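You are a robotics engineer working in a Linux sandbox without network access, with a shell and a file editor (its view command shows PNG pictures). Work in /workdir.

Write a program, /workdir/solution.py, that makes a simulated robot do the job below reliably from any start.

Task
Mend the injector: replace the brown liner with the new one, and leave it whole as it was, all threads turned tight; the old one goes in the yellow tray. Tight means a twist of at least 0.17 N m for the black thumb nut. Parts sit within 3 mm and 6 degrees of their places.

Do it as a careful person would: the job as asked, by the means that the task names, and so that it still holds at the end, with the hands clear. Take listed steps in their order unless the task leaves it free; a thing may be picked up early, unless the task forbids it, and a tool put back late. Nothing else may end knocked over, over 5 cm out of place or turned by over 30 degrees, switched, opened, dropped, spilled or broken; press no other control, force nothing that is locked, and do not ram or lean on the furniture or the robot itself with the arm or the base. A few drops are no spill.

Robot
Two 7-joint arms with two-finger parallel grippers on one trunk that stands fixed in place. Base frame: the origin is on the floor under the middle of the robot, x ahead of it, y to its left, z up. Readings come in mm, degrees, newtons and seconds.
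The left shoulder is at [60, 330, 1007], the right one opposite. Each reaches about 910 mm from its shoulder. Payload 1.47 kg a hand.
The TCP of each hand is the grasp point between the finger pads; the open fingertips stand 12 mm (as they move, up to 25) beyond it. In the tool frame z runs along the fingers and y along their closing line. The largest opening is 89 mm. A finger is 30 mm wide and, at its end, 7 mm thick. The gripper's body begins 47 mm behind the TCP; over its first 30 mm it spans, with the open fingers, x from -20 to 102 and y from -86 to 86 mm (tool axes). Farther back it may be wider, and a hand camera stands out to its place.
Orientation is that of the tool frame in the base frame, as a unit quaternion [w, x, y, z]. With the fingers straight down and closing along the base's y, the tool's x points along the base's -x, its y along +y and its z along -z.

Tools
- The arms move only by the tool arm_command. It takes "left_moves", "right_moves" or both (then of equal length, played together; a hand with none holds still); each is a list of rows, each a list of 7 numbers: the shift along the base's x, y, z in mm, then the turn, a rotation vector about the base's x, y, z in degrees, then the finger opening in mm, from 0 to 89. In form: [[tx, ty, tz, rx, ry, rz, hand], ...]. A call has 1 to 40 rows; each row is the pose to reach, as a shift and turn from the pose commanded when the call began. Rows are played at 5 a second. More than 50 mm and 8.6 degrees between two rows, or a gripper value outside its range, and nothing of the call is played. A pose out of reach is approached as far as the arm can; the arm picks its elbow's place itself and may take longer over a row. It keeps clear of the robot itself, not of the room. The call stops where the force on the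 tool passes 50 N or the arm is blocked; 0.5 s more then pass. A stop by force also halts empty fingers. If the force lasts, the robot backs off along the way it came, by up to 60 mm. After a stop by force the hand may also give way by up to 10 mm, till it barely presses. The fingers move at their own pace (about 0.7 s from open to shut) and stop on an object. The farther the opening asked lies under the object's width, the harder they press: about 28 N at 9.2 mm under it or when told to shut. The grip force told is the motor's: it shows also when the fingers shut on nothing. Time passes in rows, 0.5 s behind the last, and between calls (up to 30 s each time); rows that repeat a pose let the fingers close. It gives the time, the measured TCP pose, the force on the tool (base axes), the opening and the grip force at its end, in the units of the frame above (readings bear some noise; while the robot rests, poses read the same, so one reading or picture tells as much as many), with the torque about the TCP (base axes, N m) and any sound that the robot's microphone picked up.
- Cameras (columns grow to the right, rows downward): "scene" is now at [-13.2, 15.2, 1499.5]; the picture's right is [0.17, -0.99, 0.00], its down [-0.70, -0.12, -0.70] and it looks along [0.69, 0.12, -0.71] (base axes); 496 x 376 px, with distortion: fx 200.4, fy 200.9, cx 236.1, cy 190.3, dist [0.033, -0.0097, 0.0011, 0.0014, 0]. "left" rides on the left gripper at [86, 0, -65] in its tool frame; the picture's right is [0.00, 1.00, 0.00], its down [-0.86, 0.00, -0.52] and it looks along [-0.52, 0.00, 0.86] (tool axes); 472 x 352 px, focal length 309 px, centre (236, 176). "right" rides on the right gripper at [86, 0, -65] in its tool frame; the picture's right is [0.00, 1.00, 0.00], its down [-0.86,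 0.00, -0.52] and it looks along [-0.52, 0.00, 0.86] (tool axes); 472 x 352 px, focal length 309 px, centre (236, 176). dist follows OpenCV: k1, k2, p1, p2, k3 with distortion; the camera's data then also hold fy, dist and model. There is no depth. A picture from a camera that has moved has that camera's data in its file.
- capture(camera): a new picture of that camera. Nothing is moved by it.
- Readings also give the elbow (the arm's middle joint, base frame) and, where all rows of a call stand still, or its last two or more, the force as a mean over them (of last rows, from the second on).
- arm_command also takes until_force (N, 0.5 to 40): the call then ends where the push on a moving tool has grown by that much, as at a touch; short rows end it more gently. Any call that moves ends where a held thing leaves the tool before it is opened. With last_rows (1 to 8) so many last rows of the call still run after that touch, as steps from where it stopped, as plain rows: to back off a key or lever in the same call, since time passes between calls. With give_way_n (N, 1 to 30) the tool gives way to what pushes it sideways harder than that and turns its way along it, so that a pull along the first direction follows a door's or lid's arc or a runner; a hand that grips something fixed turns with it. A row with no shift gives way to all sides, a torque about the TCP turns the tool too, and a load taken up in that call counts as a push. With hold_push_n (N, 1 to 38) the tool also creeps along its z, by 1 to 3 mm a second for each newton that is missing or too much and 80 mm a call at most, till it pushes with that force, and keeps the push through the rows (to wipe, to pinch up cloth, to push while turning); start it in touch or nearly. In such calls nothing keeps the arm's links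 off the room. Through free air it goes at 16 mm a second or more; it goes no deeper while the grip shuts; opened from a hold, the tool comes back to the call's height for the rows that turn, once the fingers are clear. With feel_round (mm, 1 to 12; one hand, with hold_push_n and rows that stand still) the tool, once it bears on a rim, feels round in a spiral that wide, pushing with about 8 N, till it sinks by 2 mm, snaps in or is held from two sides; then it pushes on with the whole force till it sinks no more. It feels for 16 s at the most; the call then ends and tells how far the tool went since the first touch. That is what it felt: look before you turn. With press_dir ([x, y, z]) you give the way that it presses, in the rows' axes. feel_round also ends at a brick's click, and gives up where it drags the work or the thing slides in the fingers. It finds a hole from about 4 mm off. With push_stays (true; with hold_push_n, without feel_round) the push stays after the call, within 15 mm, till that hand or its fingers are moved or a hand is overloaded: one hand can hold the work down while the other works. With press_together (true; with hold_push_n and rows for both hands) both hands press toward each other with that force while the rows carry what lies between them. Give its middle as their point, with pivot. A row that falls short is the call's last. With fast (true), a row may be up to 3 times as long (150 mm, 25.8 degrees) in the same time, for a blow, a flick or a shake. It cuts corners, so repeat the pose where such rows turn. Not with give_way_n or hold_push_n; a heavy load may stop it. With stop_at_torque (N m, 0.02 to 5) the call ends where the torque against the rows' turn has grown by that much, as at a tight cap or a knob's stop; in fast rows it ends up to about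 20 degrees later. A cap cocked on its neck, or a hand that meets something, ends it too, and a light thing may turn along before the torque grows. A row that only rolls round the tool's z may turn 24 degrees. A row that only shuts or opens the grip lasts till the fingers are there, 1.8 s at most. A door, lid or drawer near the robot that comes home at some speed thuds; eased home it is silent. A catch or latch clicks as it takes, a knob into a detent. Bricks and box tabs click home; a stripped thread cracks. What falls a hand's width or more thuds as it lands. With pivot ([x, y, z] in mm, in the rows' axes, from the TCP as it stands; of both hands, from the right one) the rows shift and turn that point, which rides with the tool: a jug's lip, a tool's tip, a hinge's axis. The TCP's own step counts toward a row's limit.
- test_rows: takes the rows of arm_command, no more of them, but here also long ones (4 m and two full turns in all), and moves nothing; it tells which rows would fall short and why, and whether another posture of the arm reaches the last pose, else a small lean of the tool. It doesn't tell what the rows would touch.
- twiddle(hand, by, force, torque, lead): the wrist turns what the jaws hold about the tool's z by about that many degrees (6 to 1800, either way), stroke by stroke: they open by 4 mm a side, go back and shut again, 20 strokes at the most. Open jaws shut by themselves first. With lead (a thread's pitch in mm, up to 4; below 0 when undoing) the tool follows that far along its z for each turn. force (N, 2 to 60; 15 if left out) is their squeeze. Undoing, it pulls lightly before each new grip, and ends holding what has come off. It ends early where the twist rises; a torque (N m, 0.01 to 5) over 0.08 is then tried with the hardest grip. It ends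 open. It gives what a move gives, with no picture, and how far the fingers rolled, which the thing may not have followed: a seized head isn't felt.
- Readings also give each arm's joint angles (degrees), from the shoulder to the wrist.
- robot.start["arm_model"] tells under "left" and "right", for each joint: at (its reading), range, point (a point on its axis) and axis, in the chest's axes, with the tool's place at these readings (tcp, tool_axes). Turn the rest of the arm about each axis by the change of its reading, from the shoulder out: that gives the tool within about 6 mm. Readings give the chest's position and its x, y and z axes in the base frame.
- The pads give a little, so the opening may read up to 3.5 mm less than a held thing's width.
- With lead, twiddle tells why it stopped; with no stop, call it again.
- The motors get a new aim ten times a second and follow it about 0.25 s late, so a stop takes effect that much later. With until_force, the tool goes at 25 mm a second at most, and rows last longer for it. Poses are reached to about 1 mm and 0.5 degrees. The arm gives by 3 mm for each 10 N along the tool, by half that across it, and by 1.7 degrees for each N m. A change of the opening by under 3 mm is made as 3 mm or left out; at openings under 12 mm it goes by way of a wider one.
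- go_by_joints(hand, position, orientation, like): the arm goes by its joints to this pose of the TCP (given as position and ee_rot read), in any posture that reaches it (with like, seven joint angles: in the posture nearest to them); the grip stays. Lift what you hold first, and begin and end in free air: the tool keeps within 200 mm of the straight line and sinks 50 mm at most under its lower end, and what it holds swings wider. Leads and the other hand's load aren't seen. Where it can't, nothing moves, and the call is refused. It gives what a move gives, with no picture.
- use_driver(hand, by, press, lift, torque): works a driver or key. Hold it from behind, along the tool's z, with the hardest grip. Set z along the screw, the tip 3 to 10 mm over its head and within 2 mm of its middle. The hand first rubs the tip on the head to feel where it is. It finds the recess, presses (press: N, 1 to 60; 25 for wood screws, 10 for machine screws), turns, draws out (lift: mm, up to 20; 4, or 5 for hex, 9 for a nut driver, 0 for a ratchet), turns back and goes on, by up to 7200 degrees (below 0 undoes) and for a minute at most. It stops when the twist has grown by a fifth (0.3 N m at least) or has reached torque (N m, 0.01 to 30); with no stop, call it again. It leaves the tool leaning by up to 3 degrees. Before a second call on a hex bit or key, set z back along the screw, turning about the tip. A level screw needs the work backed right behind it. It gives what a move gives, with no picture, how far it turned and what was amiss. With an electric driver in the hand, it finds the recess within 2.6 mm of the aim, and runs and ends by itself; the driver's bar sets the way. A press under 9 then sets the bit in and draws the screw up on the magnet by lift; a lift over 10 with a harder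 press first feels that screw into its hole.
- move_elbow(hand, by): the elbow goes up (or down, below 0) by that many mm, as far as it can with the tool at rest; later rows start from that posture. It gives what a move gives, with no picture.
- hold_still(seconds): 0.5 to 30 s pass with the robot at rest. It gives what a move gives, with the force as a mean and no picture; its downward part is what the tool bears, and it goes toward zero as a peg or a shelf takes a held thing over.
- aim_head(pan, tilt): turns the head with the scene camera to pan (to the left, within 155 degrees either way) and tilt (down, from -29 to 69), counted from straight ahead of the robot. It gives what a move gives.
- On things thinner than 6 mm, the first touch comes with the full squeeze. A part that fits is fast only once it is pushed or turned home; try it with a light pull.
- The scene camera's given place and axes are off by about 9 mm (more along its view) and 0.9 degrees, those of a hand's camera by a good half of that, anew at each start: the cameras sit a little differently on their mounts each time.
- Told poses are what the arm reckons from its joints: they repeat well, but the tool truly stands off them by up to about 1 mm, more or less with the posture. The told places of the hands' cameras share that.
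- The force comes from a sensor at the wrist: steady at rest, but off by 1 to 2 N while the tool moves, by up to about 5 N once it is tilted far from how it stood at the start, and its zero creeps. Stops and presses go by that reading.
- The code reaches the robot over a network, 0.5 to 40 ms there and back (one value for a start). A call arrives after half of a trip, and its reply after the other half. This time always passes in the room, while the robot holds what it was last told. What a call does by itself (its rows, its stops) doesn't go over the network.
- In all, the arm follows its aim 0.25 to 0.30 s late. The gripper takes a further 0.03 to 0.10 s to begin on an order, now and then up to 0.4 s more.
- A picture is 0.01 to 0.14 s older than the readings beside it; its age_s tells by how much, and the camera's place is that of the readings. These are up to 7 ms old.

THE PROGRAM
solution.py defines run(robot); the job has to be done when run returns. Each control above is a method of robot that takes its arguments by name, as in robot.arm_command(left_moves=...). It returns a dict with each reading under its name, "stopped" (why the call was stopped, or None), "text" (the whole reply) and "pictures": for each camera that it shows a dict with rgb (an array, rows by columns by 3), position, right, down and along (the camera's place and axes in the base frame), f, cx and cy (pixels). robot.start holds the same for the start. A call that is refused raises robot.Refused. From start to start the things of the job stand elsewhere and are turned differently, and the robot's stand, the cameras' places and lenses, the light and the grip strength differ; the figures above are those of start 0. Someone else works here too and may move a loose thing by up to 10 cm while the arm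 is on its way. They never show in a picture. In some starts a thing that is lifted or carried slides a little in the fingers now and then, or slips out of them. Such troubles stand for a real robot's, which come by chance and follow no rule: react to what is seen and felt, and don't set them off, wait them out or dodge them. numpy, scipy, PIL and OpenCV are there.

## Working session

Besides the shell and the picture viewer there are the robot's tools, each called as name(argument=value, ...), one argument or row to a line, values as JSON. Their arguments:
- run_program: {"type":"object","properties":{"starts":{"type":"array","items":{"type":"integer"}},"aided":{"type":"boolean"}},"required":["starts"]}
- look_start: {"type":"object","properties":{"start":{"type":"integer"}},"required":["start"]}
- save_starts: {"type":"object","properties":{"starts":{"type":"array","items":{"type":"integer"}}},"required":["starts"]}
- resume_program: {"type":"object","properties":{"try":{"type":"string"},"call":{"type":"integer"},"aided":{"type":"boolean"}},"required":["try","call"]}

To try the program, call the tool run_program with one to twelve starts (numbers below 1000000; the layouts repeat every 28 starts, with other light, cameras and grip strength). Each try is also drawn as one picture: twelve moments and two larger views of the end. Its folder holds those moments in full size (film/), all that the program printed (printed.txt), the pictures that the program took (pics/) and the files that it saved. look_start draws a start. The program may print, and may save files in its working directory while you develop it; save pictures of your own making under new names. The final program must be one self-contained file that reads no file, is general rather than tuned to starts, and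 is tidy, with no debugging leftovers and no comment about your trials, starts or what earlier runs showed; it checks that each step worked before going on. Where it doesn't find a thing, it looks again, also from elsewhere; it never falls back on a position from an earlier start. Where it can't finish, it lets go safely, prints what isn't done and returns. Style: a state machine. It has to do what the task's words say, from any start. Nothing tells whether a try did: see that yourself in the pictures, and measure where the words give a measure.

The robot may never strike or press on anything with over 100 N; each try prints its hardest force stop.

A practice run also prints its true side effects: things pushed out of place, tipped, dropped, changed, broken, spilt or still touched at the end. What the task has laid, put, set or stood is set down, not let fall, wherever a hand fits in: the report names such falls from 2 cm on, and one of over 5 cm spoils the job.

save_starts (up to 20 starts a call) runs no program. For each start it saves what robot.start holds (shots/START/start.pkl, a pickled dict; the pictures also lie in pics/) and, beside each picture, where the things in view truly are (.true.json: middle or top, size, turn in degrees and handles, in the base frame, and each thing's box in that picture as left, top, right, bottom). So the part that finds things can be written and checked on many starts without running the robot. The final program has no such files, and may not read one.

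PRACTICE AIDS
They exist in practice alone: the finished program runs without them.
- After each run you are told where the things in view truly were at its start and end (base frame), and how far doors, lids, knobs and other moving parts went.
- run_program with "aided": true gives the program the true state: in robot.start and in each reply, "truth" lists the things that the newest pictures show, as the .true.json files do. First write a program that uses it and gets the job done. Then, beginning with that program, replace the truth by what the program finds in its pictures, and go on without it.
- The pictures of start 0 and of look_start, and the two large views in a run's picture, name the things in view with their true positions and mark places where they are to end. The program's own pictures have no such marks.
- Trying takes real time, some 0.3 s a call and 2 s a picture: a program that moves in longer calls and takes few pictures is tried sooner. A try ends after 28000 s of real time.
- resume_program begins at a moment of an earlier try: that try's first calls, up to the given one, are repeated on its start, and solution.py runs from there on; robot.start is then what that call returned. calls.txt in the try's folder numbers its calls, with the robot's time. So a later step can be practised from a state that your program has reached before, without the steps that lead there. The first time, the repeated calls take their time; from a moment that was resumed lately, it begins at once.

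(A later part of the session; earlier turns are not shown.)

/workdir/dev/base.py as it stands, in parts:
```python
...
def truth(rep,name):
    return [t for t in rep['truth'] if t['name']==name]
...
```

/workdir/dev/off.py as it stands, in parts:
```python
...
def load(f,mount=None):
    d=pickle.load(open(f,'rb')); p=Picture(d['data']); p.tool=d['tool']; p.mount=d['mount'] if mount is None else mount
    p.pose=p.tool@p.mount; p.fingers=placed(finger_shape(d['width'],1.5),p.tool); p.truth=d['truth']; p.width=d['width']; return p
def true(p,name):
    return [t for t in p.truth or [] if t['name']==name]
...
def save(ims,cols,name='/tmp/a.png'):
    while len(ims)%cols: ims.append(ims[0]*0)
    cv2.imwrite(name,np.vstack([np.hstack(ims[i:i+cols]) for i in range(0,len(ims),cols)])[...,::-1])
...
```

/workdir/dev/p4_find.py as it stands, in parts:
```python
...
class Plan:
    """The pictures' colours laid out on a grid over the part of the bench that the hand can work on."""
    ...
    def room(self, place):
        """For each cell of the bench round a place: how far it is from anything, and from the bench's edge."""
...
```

View /workdir/runs/014_start5/film.png

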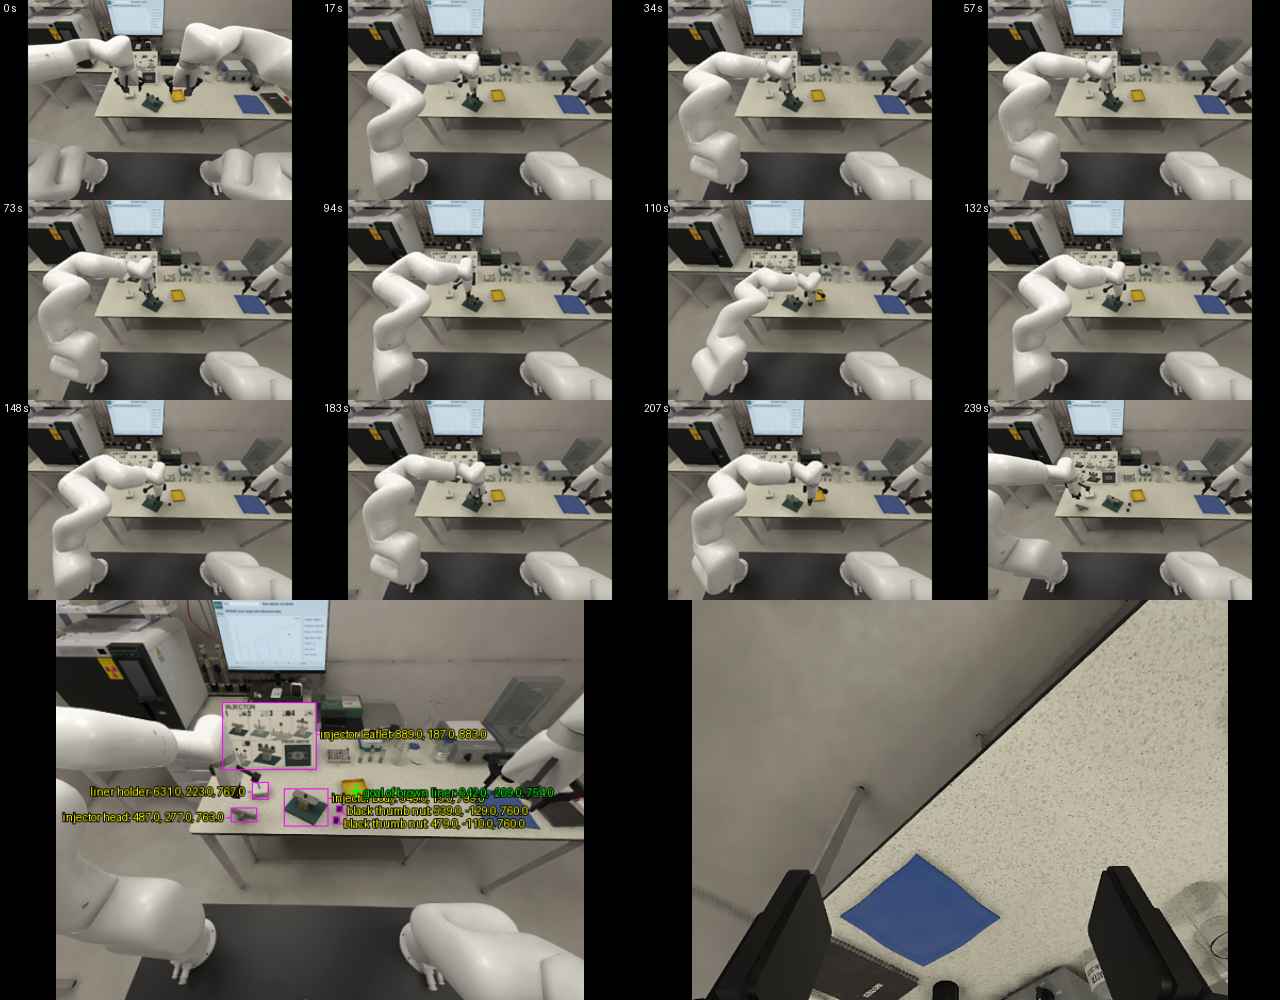

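```bash
cd /workdir; python3 - <<'E'
exec(open('dev/off.py').read())
import os
fs=sorted(glob.glob('runs/014_start0/v*.pkl'))
print(len(fs))
for f in fs[20:45]:
    p=load(f); print(f[-8:], p.tool[:3,3], round(p.width,1), end=' | ')
print()
p=load(fs[25]); print(p.truth[:3])
E
grep -n "==" runs/014_start0/printed.txt | cut -c1-60 | tr '\n' ';'
```

```text
57
v020.pkl [669.5 250.7 881.2] 30.0 | v021.pkl [629.3 489.9 901.7] 30.0 | v022.pkl [630.3 489.8 776.7] 30.0 | v023.pkl [671.  250.7 901.9] 29.5 | v024.pkl [669.9 250.8 876.7] 15.2 | v025.pkl [569.9 149.9 901.5] 15.2 | v026.pkl [570.6 150.4 776.7] 15.2 | v027.pkl [671.  250.5 901.7] 20.5 | v028.pkl [672.9  12.3 901.9] 6.0 | v029.pkl [672.9  12.8 782.3] 6.0 | v030.pkl [672.6  12.9 901.4] 20.0 | v031.pkl [742.1 423.9 902.1] 20.0 | v032.pkl [742.3 423.8 902.1] 20.0 | v033.pkl [670.4 249.6 920.1] 6.5 | v034.pkl [669.8 248.8 901.9] 20.0 | v035.pkl [571.1 150.3 901.9] 30.0 | v036.pkl [571.1 150.6 902.2] 30.0 | v037.pkl [670.8 249.5 875.6] 15.2 | v038.pkl [670.2 250.  902. ] 29.5 | v039.pkl [630.3 490.5 902.5] 44.5 | v040.pkl [630.5 490.1 902.1] 44.5 | v041.pkl [670.4 250.4 881.5] 30.0 | v042.pkl [671. 250. 855.] 30.0 | v043.pkl [670.2 250.4 879.6] 30.0 | v044.pkl [669.8 251.5 901.9] 43.5 | 
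[{'name': 'injector body', 'centre': [670.0, 250.0, 799.0], 'size': [150.0, 120.0, 99.0], 'yaw': -101.0, 'tilt': 0, 'foot_top_z': [750.0, 849.0]}, {'name': 'graphite seal ring', 'centre': [570.0, 150.0, 879.0], 'size': [16.0, 15.0, 9.0], 'yaw': -110.0, 'tilt': 0, 'foot_top_z': [875.0, 884.0]}, {'name': 'injector head', 'centre': [630.0, 490.0, 768.0], 'size': [112.0, 30.0, 36.0], 'yaw': -29.0, 'tilt': 0, 'foot_top_z': [750.0, 786.0]}]
1:[0 0s v-1] == prepare None;2:[2 8s v-1] == survey None;5:[24 26s v10] == decide None;6:[24 26s v10] == unscrew a thumb nut;9:[47 102s v11] == decide a thumb nut;10:[47 102s v11] == park a thumb nut;16:[58 122s v14] == decide a thumb nut;17:[58 122s v14] == unscrew a thumb nut;20:[83 195s v15] == decide a thumb nut;21:[83 195s v15] == park a thumb nut;27:[93 210s v18] == decide a thumb nut;28:[93 210s v18] == take the head;32:[102 229s v19] == decide the head;33:[102 229s v19] == park the head;39:[112 245s v22] == decide the head;40:[112 245s v22] == take the seal ring;44:[119 259s v23] == decide the seal ring;45:[119 259s v23] == park the seal ring;51:[129 274s v26] == decide the seal ring;52:[129 274s v26] == take the brown liner;56:[137 292s v27] == decide the brown liner;57:[137 292s v27] == discard the brown liner;61:[149 313s v30] == decide the brown liner;62:[149 313s v30] == take the new liner;66:[157 330s v32] == decide the new liner;67:[157 330s v32] == fit the new liner;73:[173 353s v34] == decide the new liner;74:[173 353s v34] == take the seal ring;78:[186 376s v36] == decide the seal ring;79:[186 376s v36] == fit the seal ring;85:[200 394s v38] == decide the seal ring;86:[200 394s v38] == take the head;90:[214 421s v40] == decide the head;91:[214 421s v40] == fit the head;100:[240 455s v44] == decide the head;101:[240 455s v44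] == take a thumb nut;105:[254 480s v46] == decide a thumb nut;106:[254 480s v46] == fit a thumb nut;112:[268 498s v48] == decide a thumb nut;113:[268 498s v48] == screw a thumb nut;121:[299 590s v50] == decide a thumb nut;122:[299 590s v50] == take a thumb nut;126:[310 612s v52] == decide a thumb nut;127:[310 612s v52] == fit a thumb nut;133:[325 632s v54] == decide a thumb nut;134:[325 632s v54] == screw a thumb nut;142:[357 724s v56] == decide a thumb nut;143:[357 724s v56] == check a thumb nut;
```

```bash
cd /workdir; python3 - <<'E'
exec(open('dev/off.py').read())
import re
ims=[]
for run in ['014_start0','014_start2','014_start7','014_start23','014_start3','013_start9']:
    L=[l for l in open(f'runs/{run}/printed.txt') if 'the head bench' in l]
    if not L: continue
    v=int(re.search(r'v(\d+)\]',L[0]).group(1))
    p=load(f'runs/{run}/v{v:03d}.pkl'); ims.append(p.rgb.astype('u1'))
    print(run,v)
save(ims,3)
E
```

```text
014_start0 40
014_start2 40
014_start7 40
014_start23 40
013_start9 27
```

View /tmp/a.png

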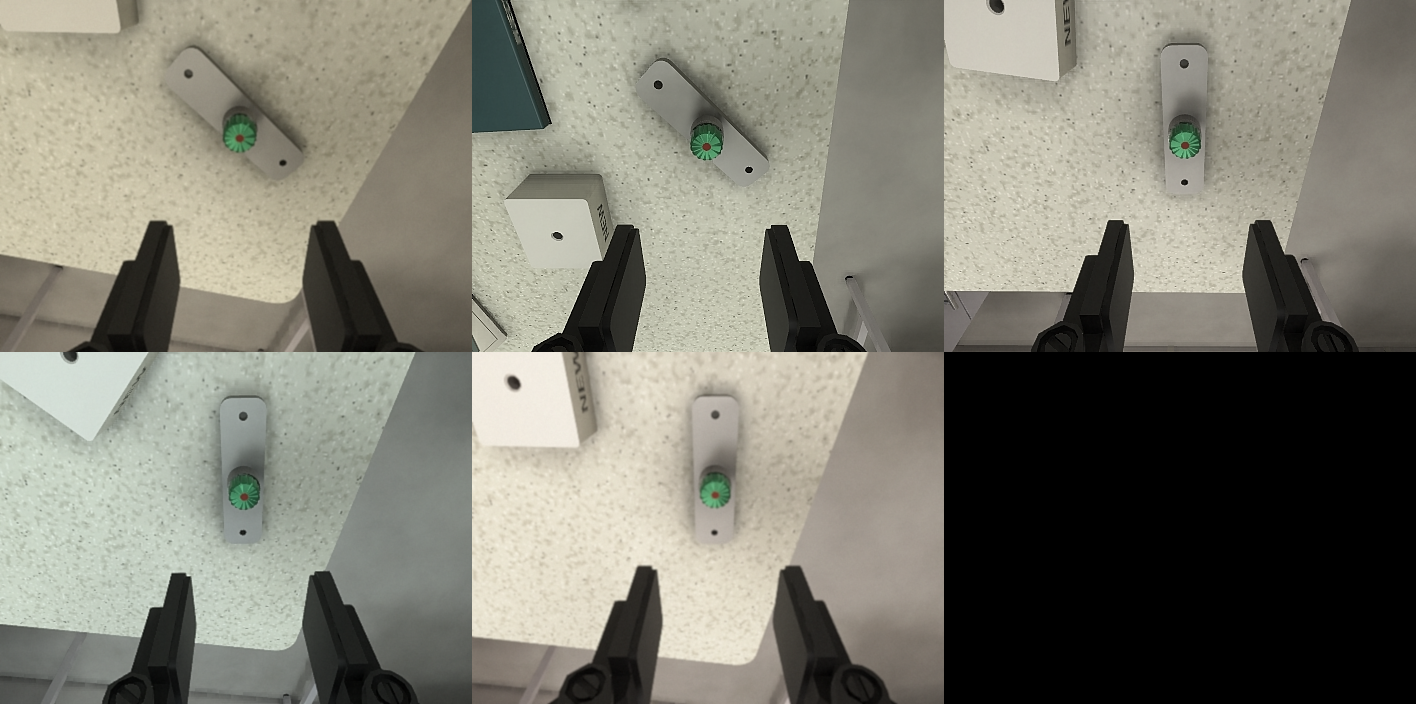

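```bash
cd /workdir
grep -h "^14[0-9] " runs/014_start7/trace.txt | cut -c1-200 | head -8; grep -rh -i "would\|fall short" runs/00[2-6]*/printed.txt | head -5 | cut -c1-400
python3 - <<'E'
exec(open('dev/off.py').read())
import json,pickle
d=pickle.load(open('shots/0/start.pkl','rb'))
print(d['arm_model']['left']['range'])
rows=[]
for s in range(28):
    T={}
    for f in glob.glob(f'shots/{s}/pics/*.true.json'):
        j=json.load(open(f)); j=j if isinstance(j,list) else j.get('things',j)
        for t in j: T[t['name']]=t
    inj=T['injector body']['centre']
    back=[(round(t['centre'][0]-max(t['size'][:2])/2),n) for n,t in T.items() if n not in('injector body','injector head','black thumb nut','graphite seal ring','brown liner','new liner','liner holder','yellow tray')]
    print(s,inj[:2],T.get('liner holder',{}).get('centre',[0,0])[:2],T.get('yellow tray',{}).get('centre',[0,0])[:2],[ (n[:8],T[n]['centre'][:2]) for _,n in back][:3]) if s%3==0 else 0
print(T['liner holder'])
ims=[]
for run,v in (('014_start0',31),('014_start0',33),('014_start0',30),('014_start0',24)):
    p=load(f'runs/{run}/v{v:03d}.pkl'); ims.append(cv2.resize(p.rgb.astype('u1')[40:280,96:376],None,fx=2.4,fy=2.4,interpolation=cv2.INTER_CUBIC))
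save(ims,2)
E
```

```text
140 296.6 arm 2x[ 0.   0.  26.3 -0.   0.   0.   0. ] -> [575.0, 69.0, 950.6] w6.4 g28 F[0.5, 0.4, -0.1] T[-0.04, 0.06, 0.04] J[35, 40, 3, 64, -24, 96, -47] 
141 300.7 arm 18x[  27.  -264.4   -0.6  -47.1  -70.8   87.5    0. ] -> [601.6, -195.5, 949.5] w6.4 g27 F[0.3, 0.0, -0.5] T[0.04, -0.03, 0.01] J[67, 56, -26, 52, -24, 63, 82] 
142 301.9 arm 3x[  0.4   0.1 -47.5  -0.1  -0.2   0.    0. ] -> [602.2, -194.5, 901.6] w6.4 g27 F[0.5, 0.0, -0.4] T[0.03, 0.0, 0.01] J[68, 58, -26, 57, -25, 57, 86] 
143 capture left v028
144 306.7 arm 21x[ -0.2  -0.9 -98.1   0.    0.    0.    0. ] until_force=4.0 -> [601.6, -195.4, 803.5] w6.4 g27 F[0.6, -0.1, -0.5] T[0.04, 0.0, 0.04] J[68, 66, -26, 57, -26, 51, 92] 
145 311.4 arm 22x[  0.4   0.  -24.    0.    0.    0.    0. ] until_force=3.0 -> [602.5, -195.8, 783.1] w6.4 g27 F[0.8, -0.2, 0.3] T[0.05, -0.09, 0.0] J[67, 69, -27, 56, -26, 50, 94] stopped in row 21 
146 312.8 arm 5x[-0.5  0.4 -3.6  0.   0.   0.   0. ] until_force=3.0 -> [602.4, -196.0, 783.1] w6.4 g28 F[0.5, 0.1, 0.4] T[0.05, -0.06, 0.0] J[67, 69, -26, 56, -26, 50, 94] stopped in row 4 (left hand
147 capture left v029
[[-175.0, 175.0], [-116.0, 118.0], [-175.0, 175.0], [-3.0, 181.0], [-175.0, 175.0], [-95.0, 178.0], [-175.0, 175.0]]Traceback (most recent call last):
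  File "<stdin>", line 12, in <module>
KeyError: 'centre'
```

View /tmp/a.png

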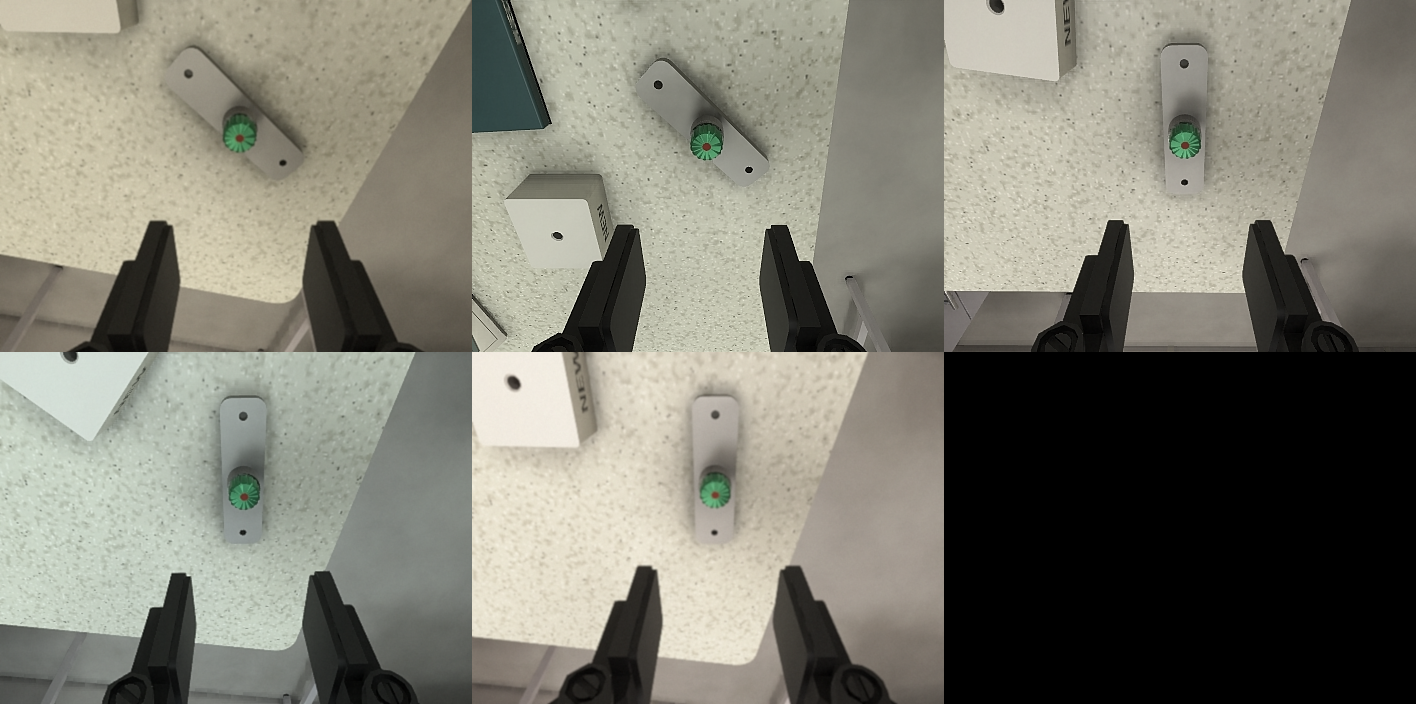

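```bash
cd /workdir; python3 - <<'E'
exec(open('dev/off.py').read())
import json,pickle
for s in range(0,28,4):
    T={}
    for f in glob.glob(f'shots/{s}/pics/*.true.json'):
        j=json.load(open(f)); j=j if isinstance(j,list) else j.get('things',j)
        for t in j: T[t['name']]=t
    key=[k for k in T['injector body'] if k in('middle','centre','top')][0]
    print(s,[(n[:9],[round(v) for v in t[key][:2]]) for n,t in T.items() if n not in('injector head','black thumb nut','graphite seal ring','brown liner','new liner') and key in t])
print(T['liner holder'])
ims=[]
for run,v in (('014_start0',31),('014_start0',33),('014_start0',30),('014_start0',24)):
    p=load(f'runs/{run}/v{v:03d}.pkl'); ims.append(cv2.resize(p.rgb.astype('u1')[40:280,96:376],None,fx=2.2,fy=2.2,interpolation=cv2.INTER_CUBIC))
save(ims,2)
E
```

```text
0 [('injector ', [670, 250]), ('yellow tr', [714, 18]), ('liner hol', [742, 424])]
4 [('injector ', [606, 79]), ('liner hol', [614, 277]), ('yellow tr', [629, -180])]
8 [('injector ', [549, 195]), ('yellow tr', [614, -70]), ('liner hol', [640, 364])]
12 [('injector ', [516, 68]), ('yellow tr', [536, -201]), ('liner hol', [581, 250]), ('headspace', [805, -210]), ('vial cap', [804, -50])]
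16 [('injector ', [599, 65]), ('yellow tr', [625, -183]), ('liner hol', [684, 251])]
20 [('injector ', [695, 62]), ('liner hol', [691, 269]), ('yellow tr', [631, -173])]
24 [('injector ', [688, 10]), ('yellow tr', [672, -156]), ('liner hol', [698, 275])]
{'name': 'liner holder', 'centre': [698.0, 275.0, 767.0], 'size': [70.0, 60.0, 35.0], 'yaw': -113.0, 'tilt': 0, 'foot_top_z': [750.0, 785.0], 'box': [290, 229, 356, 286]}
```

View /tmp/a.png

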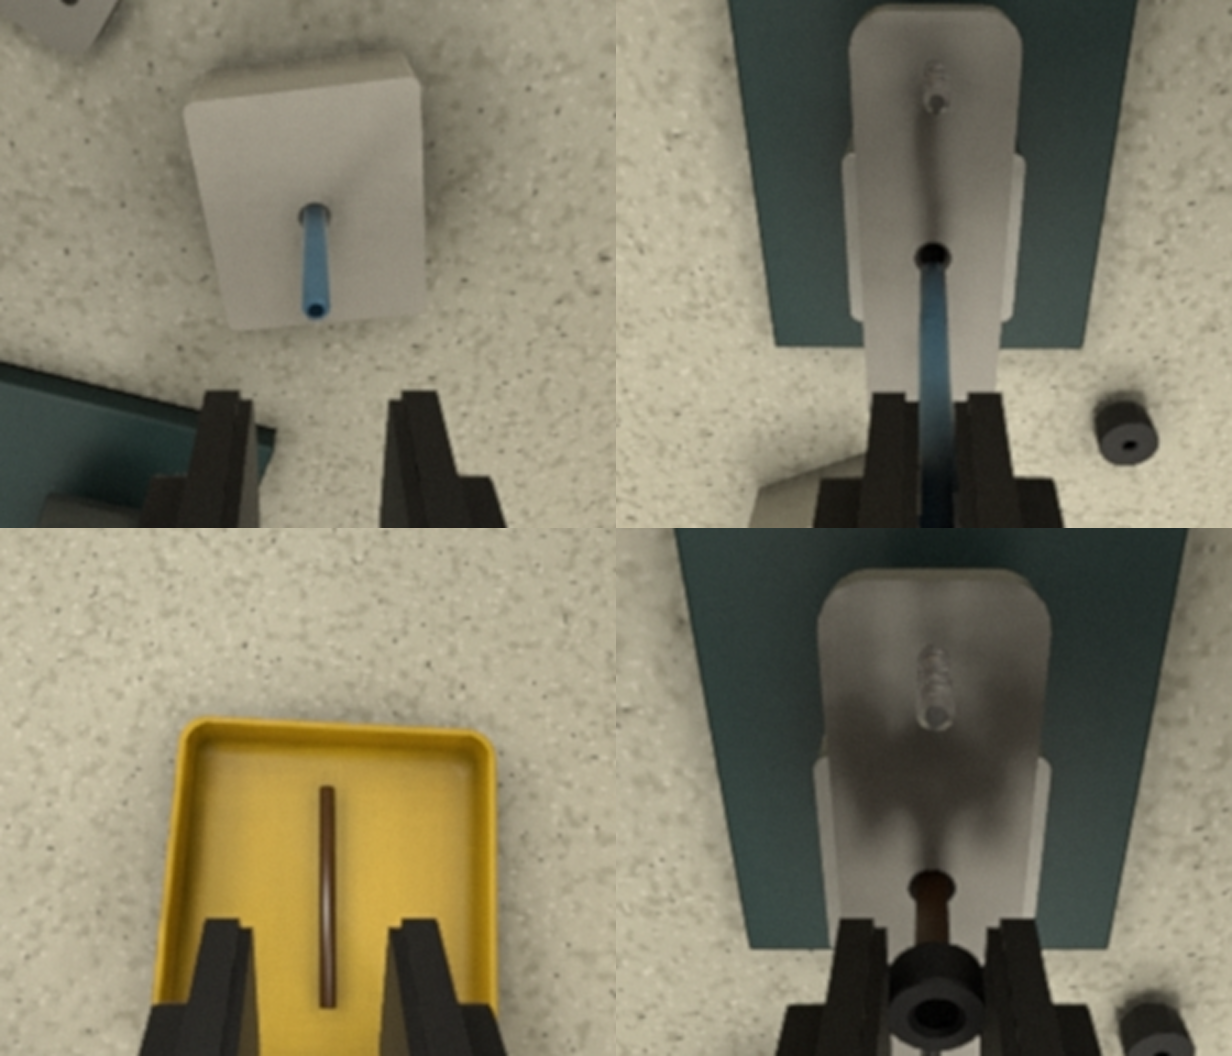

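```bash
cd /workdir; python3 - <<'E'
exec(open('dev/off.py').read())
ims=[]
for run in ['014_start0','014_start2','014_start3','014_start5','014_start7','014_start14','014_start20','014_start23']:
    m=load(f'runs/{run}/v011.pkl').mount
    ps=[load(f'runs/{run}/v{k:03d}.pkl',m) for k in range(11)]
    T={t['name']:t for p in ps for t in p.truth}
    inj=np.array(T['injector body']['centre'])
    plan=Plan(ps); room,margin=plan.room(inj)
    bare=room>0
    back=np.where(bare.any(0),Plan.XS[len(Plan.XS)-1-bare[::-1].argmax(0)],0)
    sel=(np.abs(Plan.YS-inj[1])<300)&(back>0)
    print(run,inj[:2],T['liner holder']['centre'][:2],T['yellow tray']['centre'][:2],'back',np.percentile(back[sel],[0,10,30,50]),sorted([(round(t['centre'][0]),n[:10]) for n,t in T.items() if t['centre'][0]>760])[:3])
    im=np.dstack([np.clip(room*3,0,255),np.clip(margin*1.5,0,255),bare*120]).astype('u1')[::-1,::-1]
    ims.append(np.ascontiguousarray(im))
save(ims,2)
E
```

```text
Traceback (most recent call last):
  File "<stdin>", line 12, in <module>
KeyError: 'centre'
```

View /tmp/a.png

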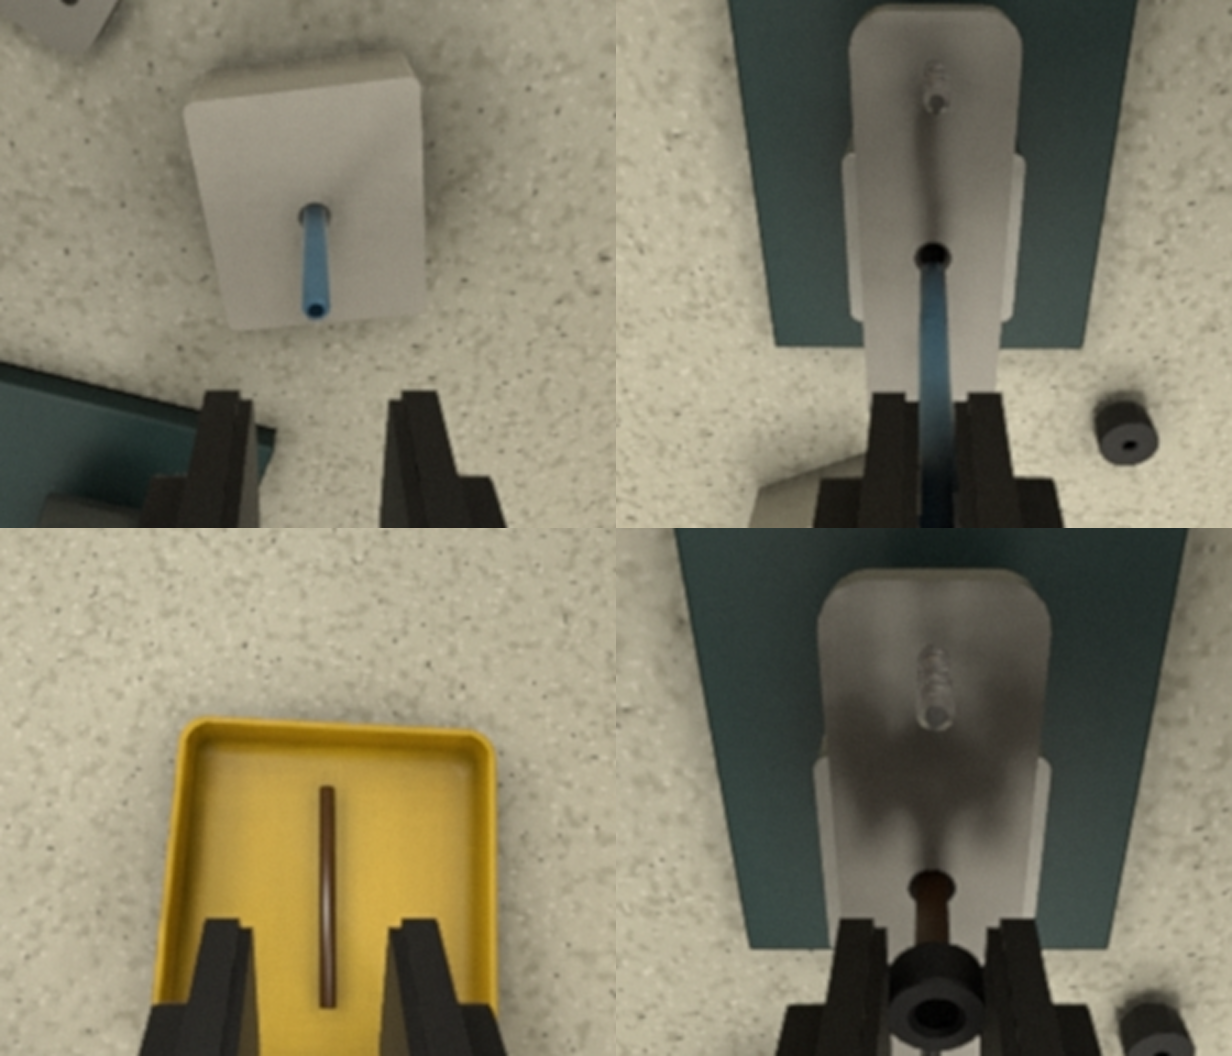

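```bash
cd /workdir; sed -i "s/p.truth=d\['truth'\]/p.truth=[t for t in d['truth'] or [] if 'centre' in t]/" dev/off.py; python3 - <<'E'
exec(open('dev/off.py').read())
ims=[]
for run in ['014_start0','014_start2','014_start3','014_start5','014_start7','014_start14','014_start20','014_start23']:
    m=load(f'runs/{run}/v011.pkl').mount
    ps=[load(f'runs/{run}/v{k:03d}.pkl',m) for k in range(11)]
    T={t['name']:t for p in ps for t in p.truth}
    inj=np.array(T['injector body']['centre'])
    plan=Plan(ps); room,margin=plan.room(inj)
    bare=room>0
    back=np.where(bare.any(0),Plan.XS[len(Plan.XS)-1-bare[::-1].argmax(0)],0)
    sel=(np.abs(Plan.YS-inj[1])<300)&(back>0)
    print(run,inj[:2],T['liner holder']['centre'][:2],T['yellow tray']['centre'][:2],'back',np.percentile(back[sel],[0,10,30,50]),sorted([(round(t['centre'][0]),n[:10]) for n,t in T.items() if t['centre'][0]>760])[:3])
    im=np.dstack([np.clip(room*3,0,255),np.clip(margin*1.5,0,255),bare*120]).astype('u1')[::-1,::-1]
    ims.append(np.ascontiguousarray(im))
save(ims,2)
E
```

```text
014_start0 [670. 250.] [742.0, 424.0] [714.0, 18.0] back [898. 898. 898. 898.] [(954, 'sample via'), (954, 'vial cap'), (955, 'headspace ')]
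014_start2 [733. 204.] [681.0, 358.0] [645.0, -85.0] back [810.  818.  830.8 844. ] [(904, 'sample via'), (904, 'vial cap'), (905, 'headspace ')]
014_start3 [567.  80.] [683.0, 311.0] [643.0, -135.0] back [818. 846. 856. 864.] [(904, 'sample via'), (904, 'vial cap'), (905, 'headspace ')]
014_start5 [549.  16.] [631.0, 223.0] [642.0, -209.0] back [782. 786. 792. 798.] [(854, 'sample via'), (855, 'headspace '), (889, 'injector l')]
014_start7 [573.  80.] [618.0, 262.0] [640.0, -175.0] back [796.  800.  804.8 812. ] [(855, 'headspace '), (890, 'preparatio'), (897, 'sample via')]
014_start14 [661. -52.] [704.0, 227.0] [750.0, -224.0] back [852. 878. 884. 892.] [(954, 'sample via'), (954, 'vial cap'), (963, 'headspace ')]
014_start20 [695.  62.] [691.0, 269.0] [631.0, -173.0] back [872. 874. 876. 882.] [(904, 'sample via'), (905, 'headspace '), (905, 'headspace ')]
014_start23 [673. 123.] [714.0, 364.0] [740.0, -98.0] back [826.  839.8 868.  898. ] [(955, 'headspace '), (963, 'headspace '), (976, 'injector l')]
```

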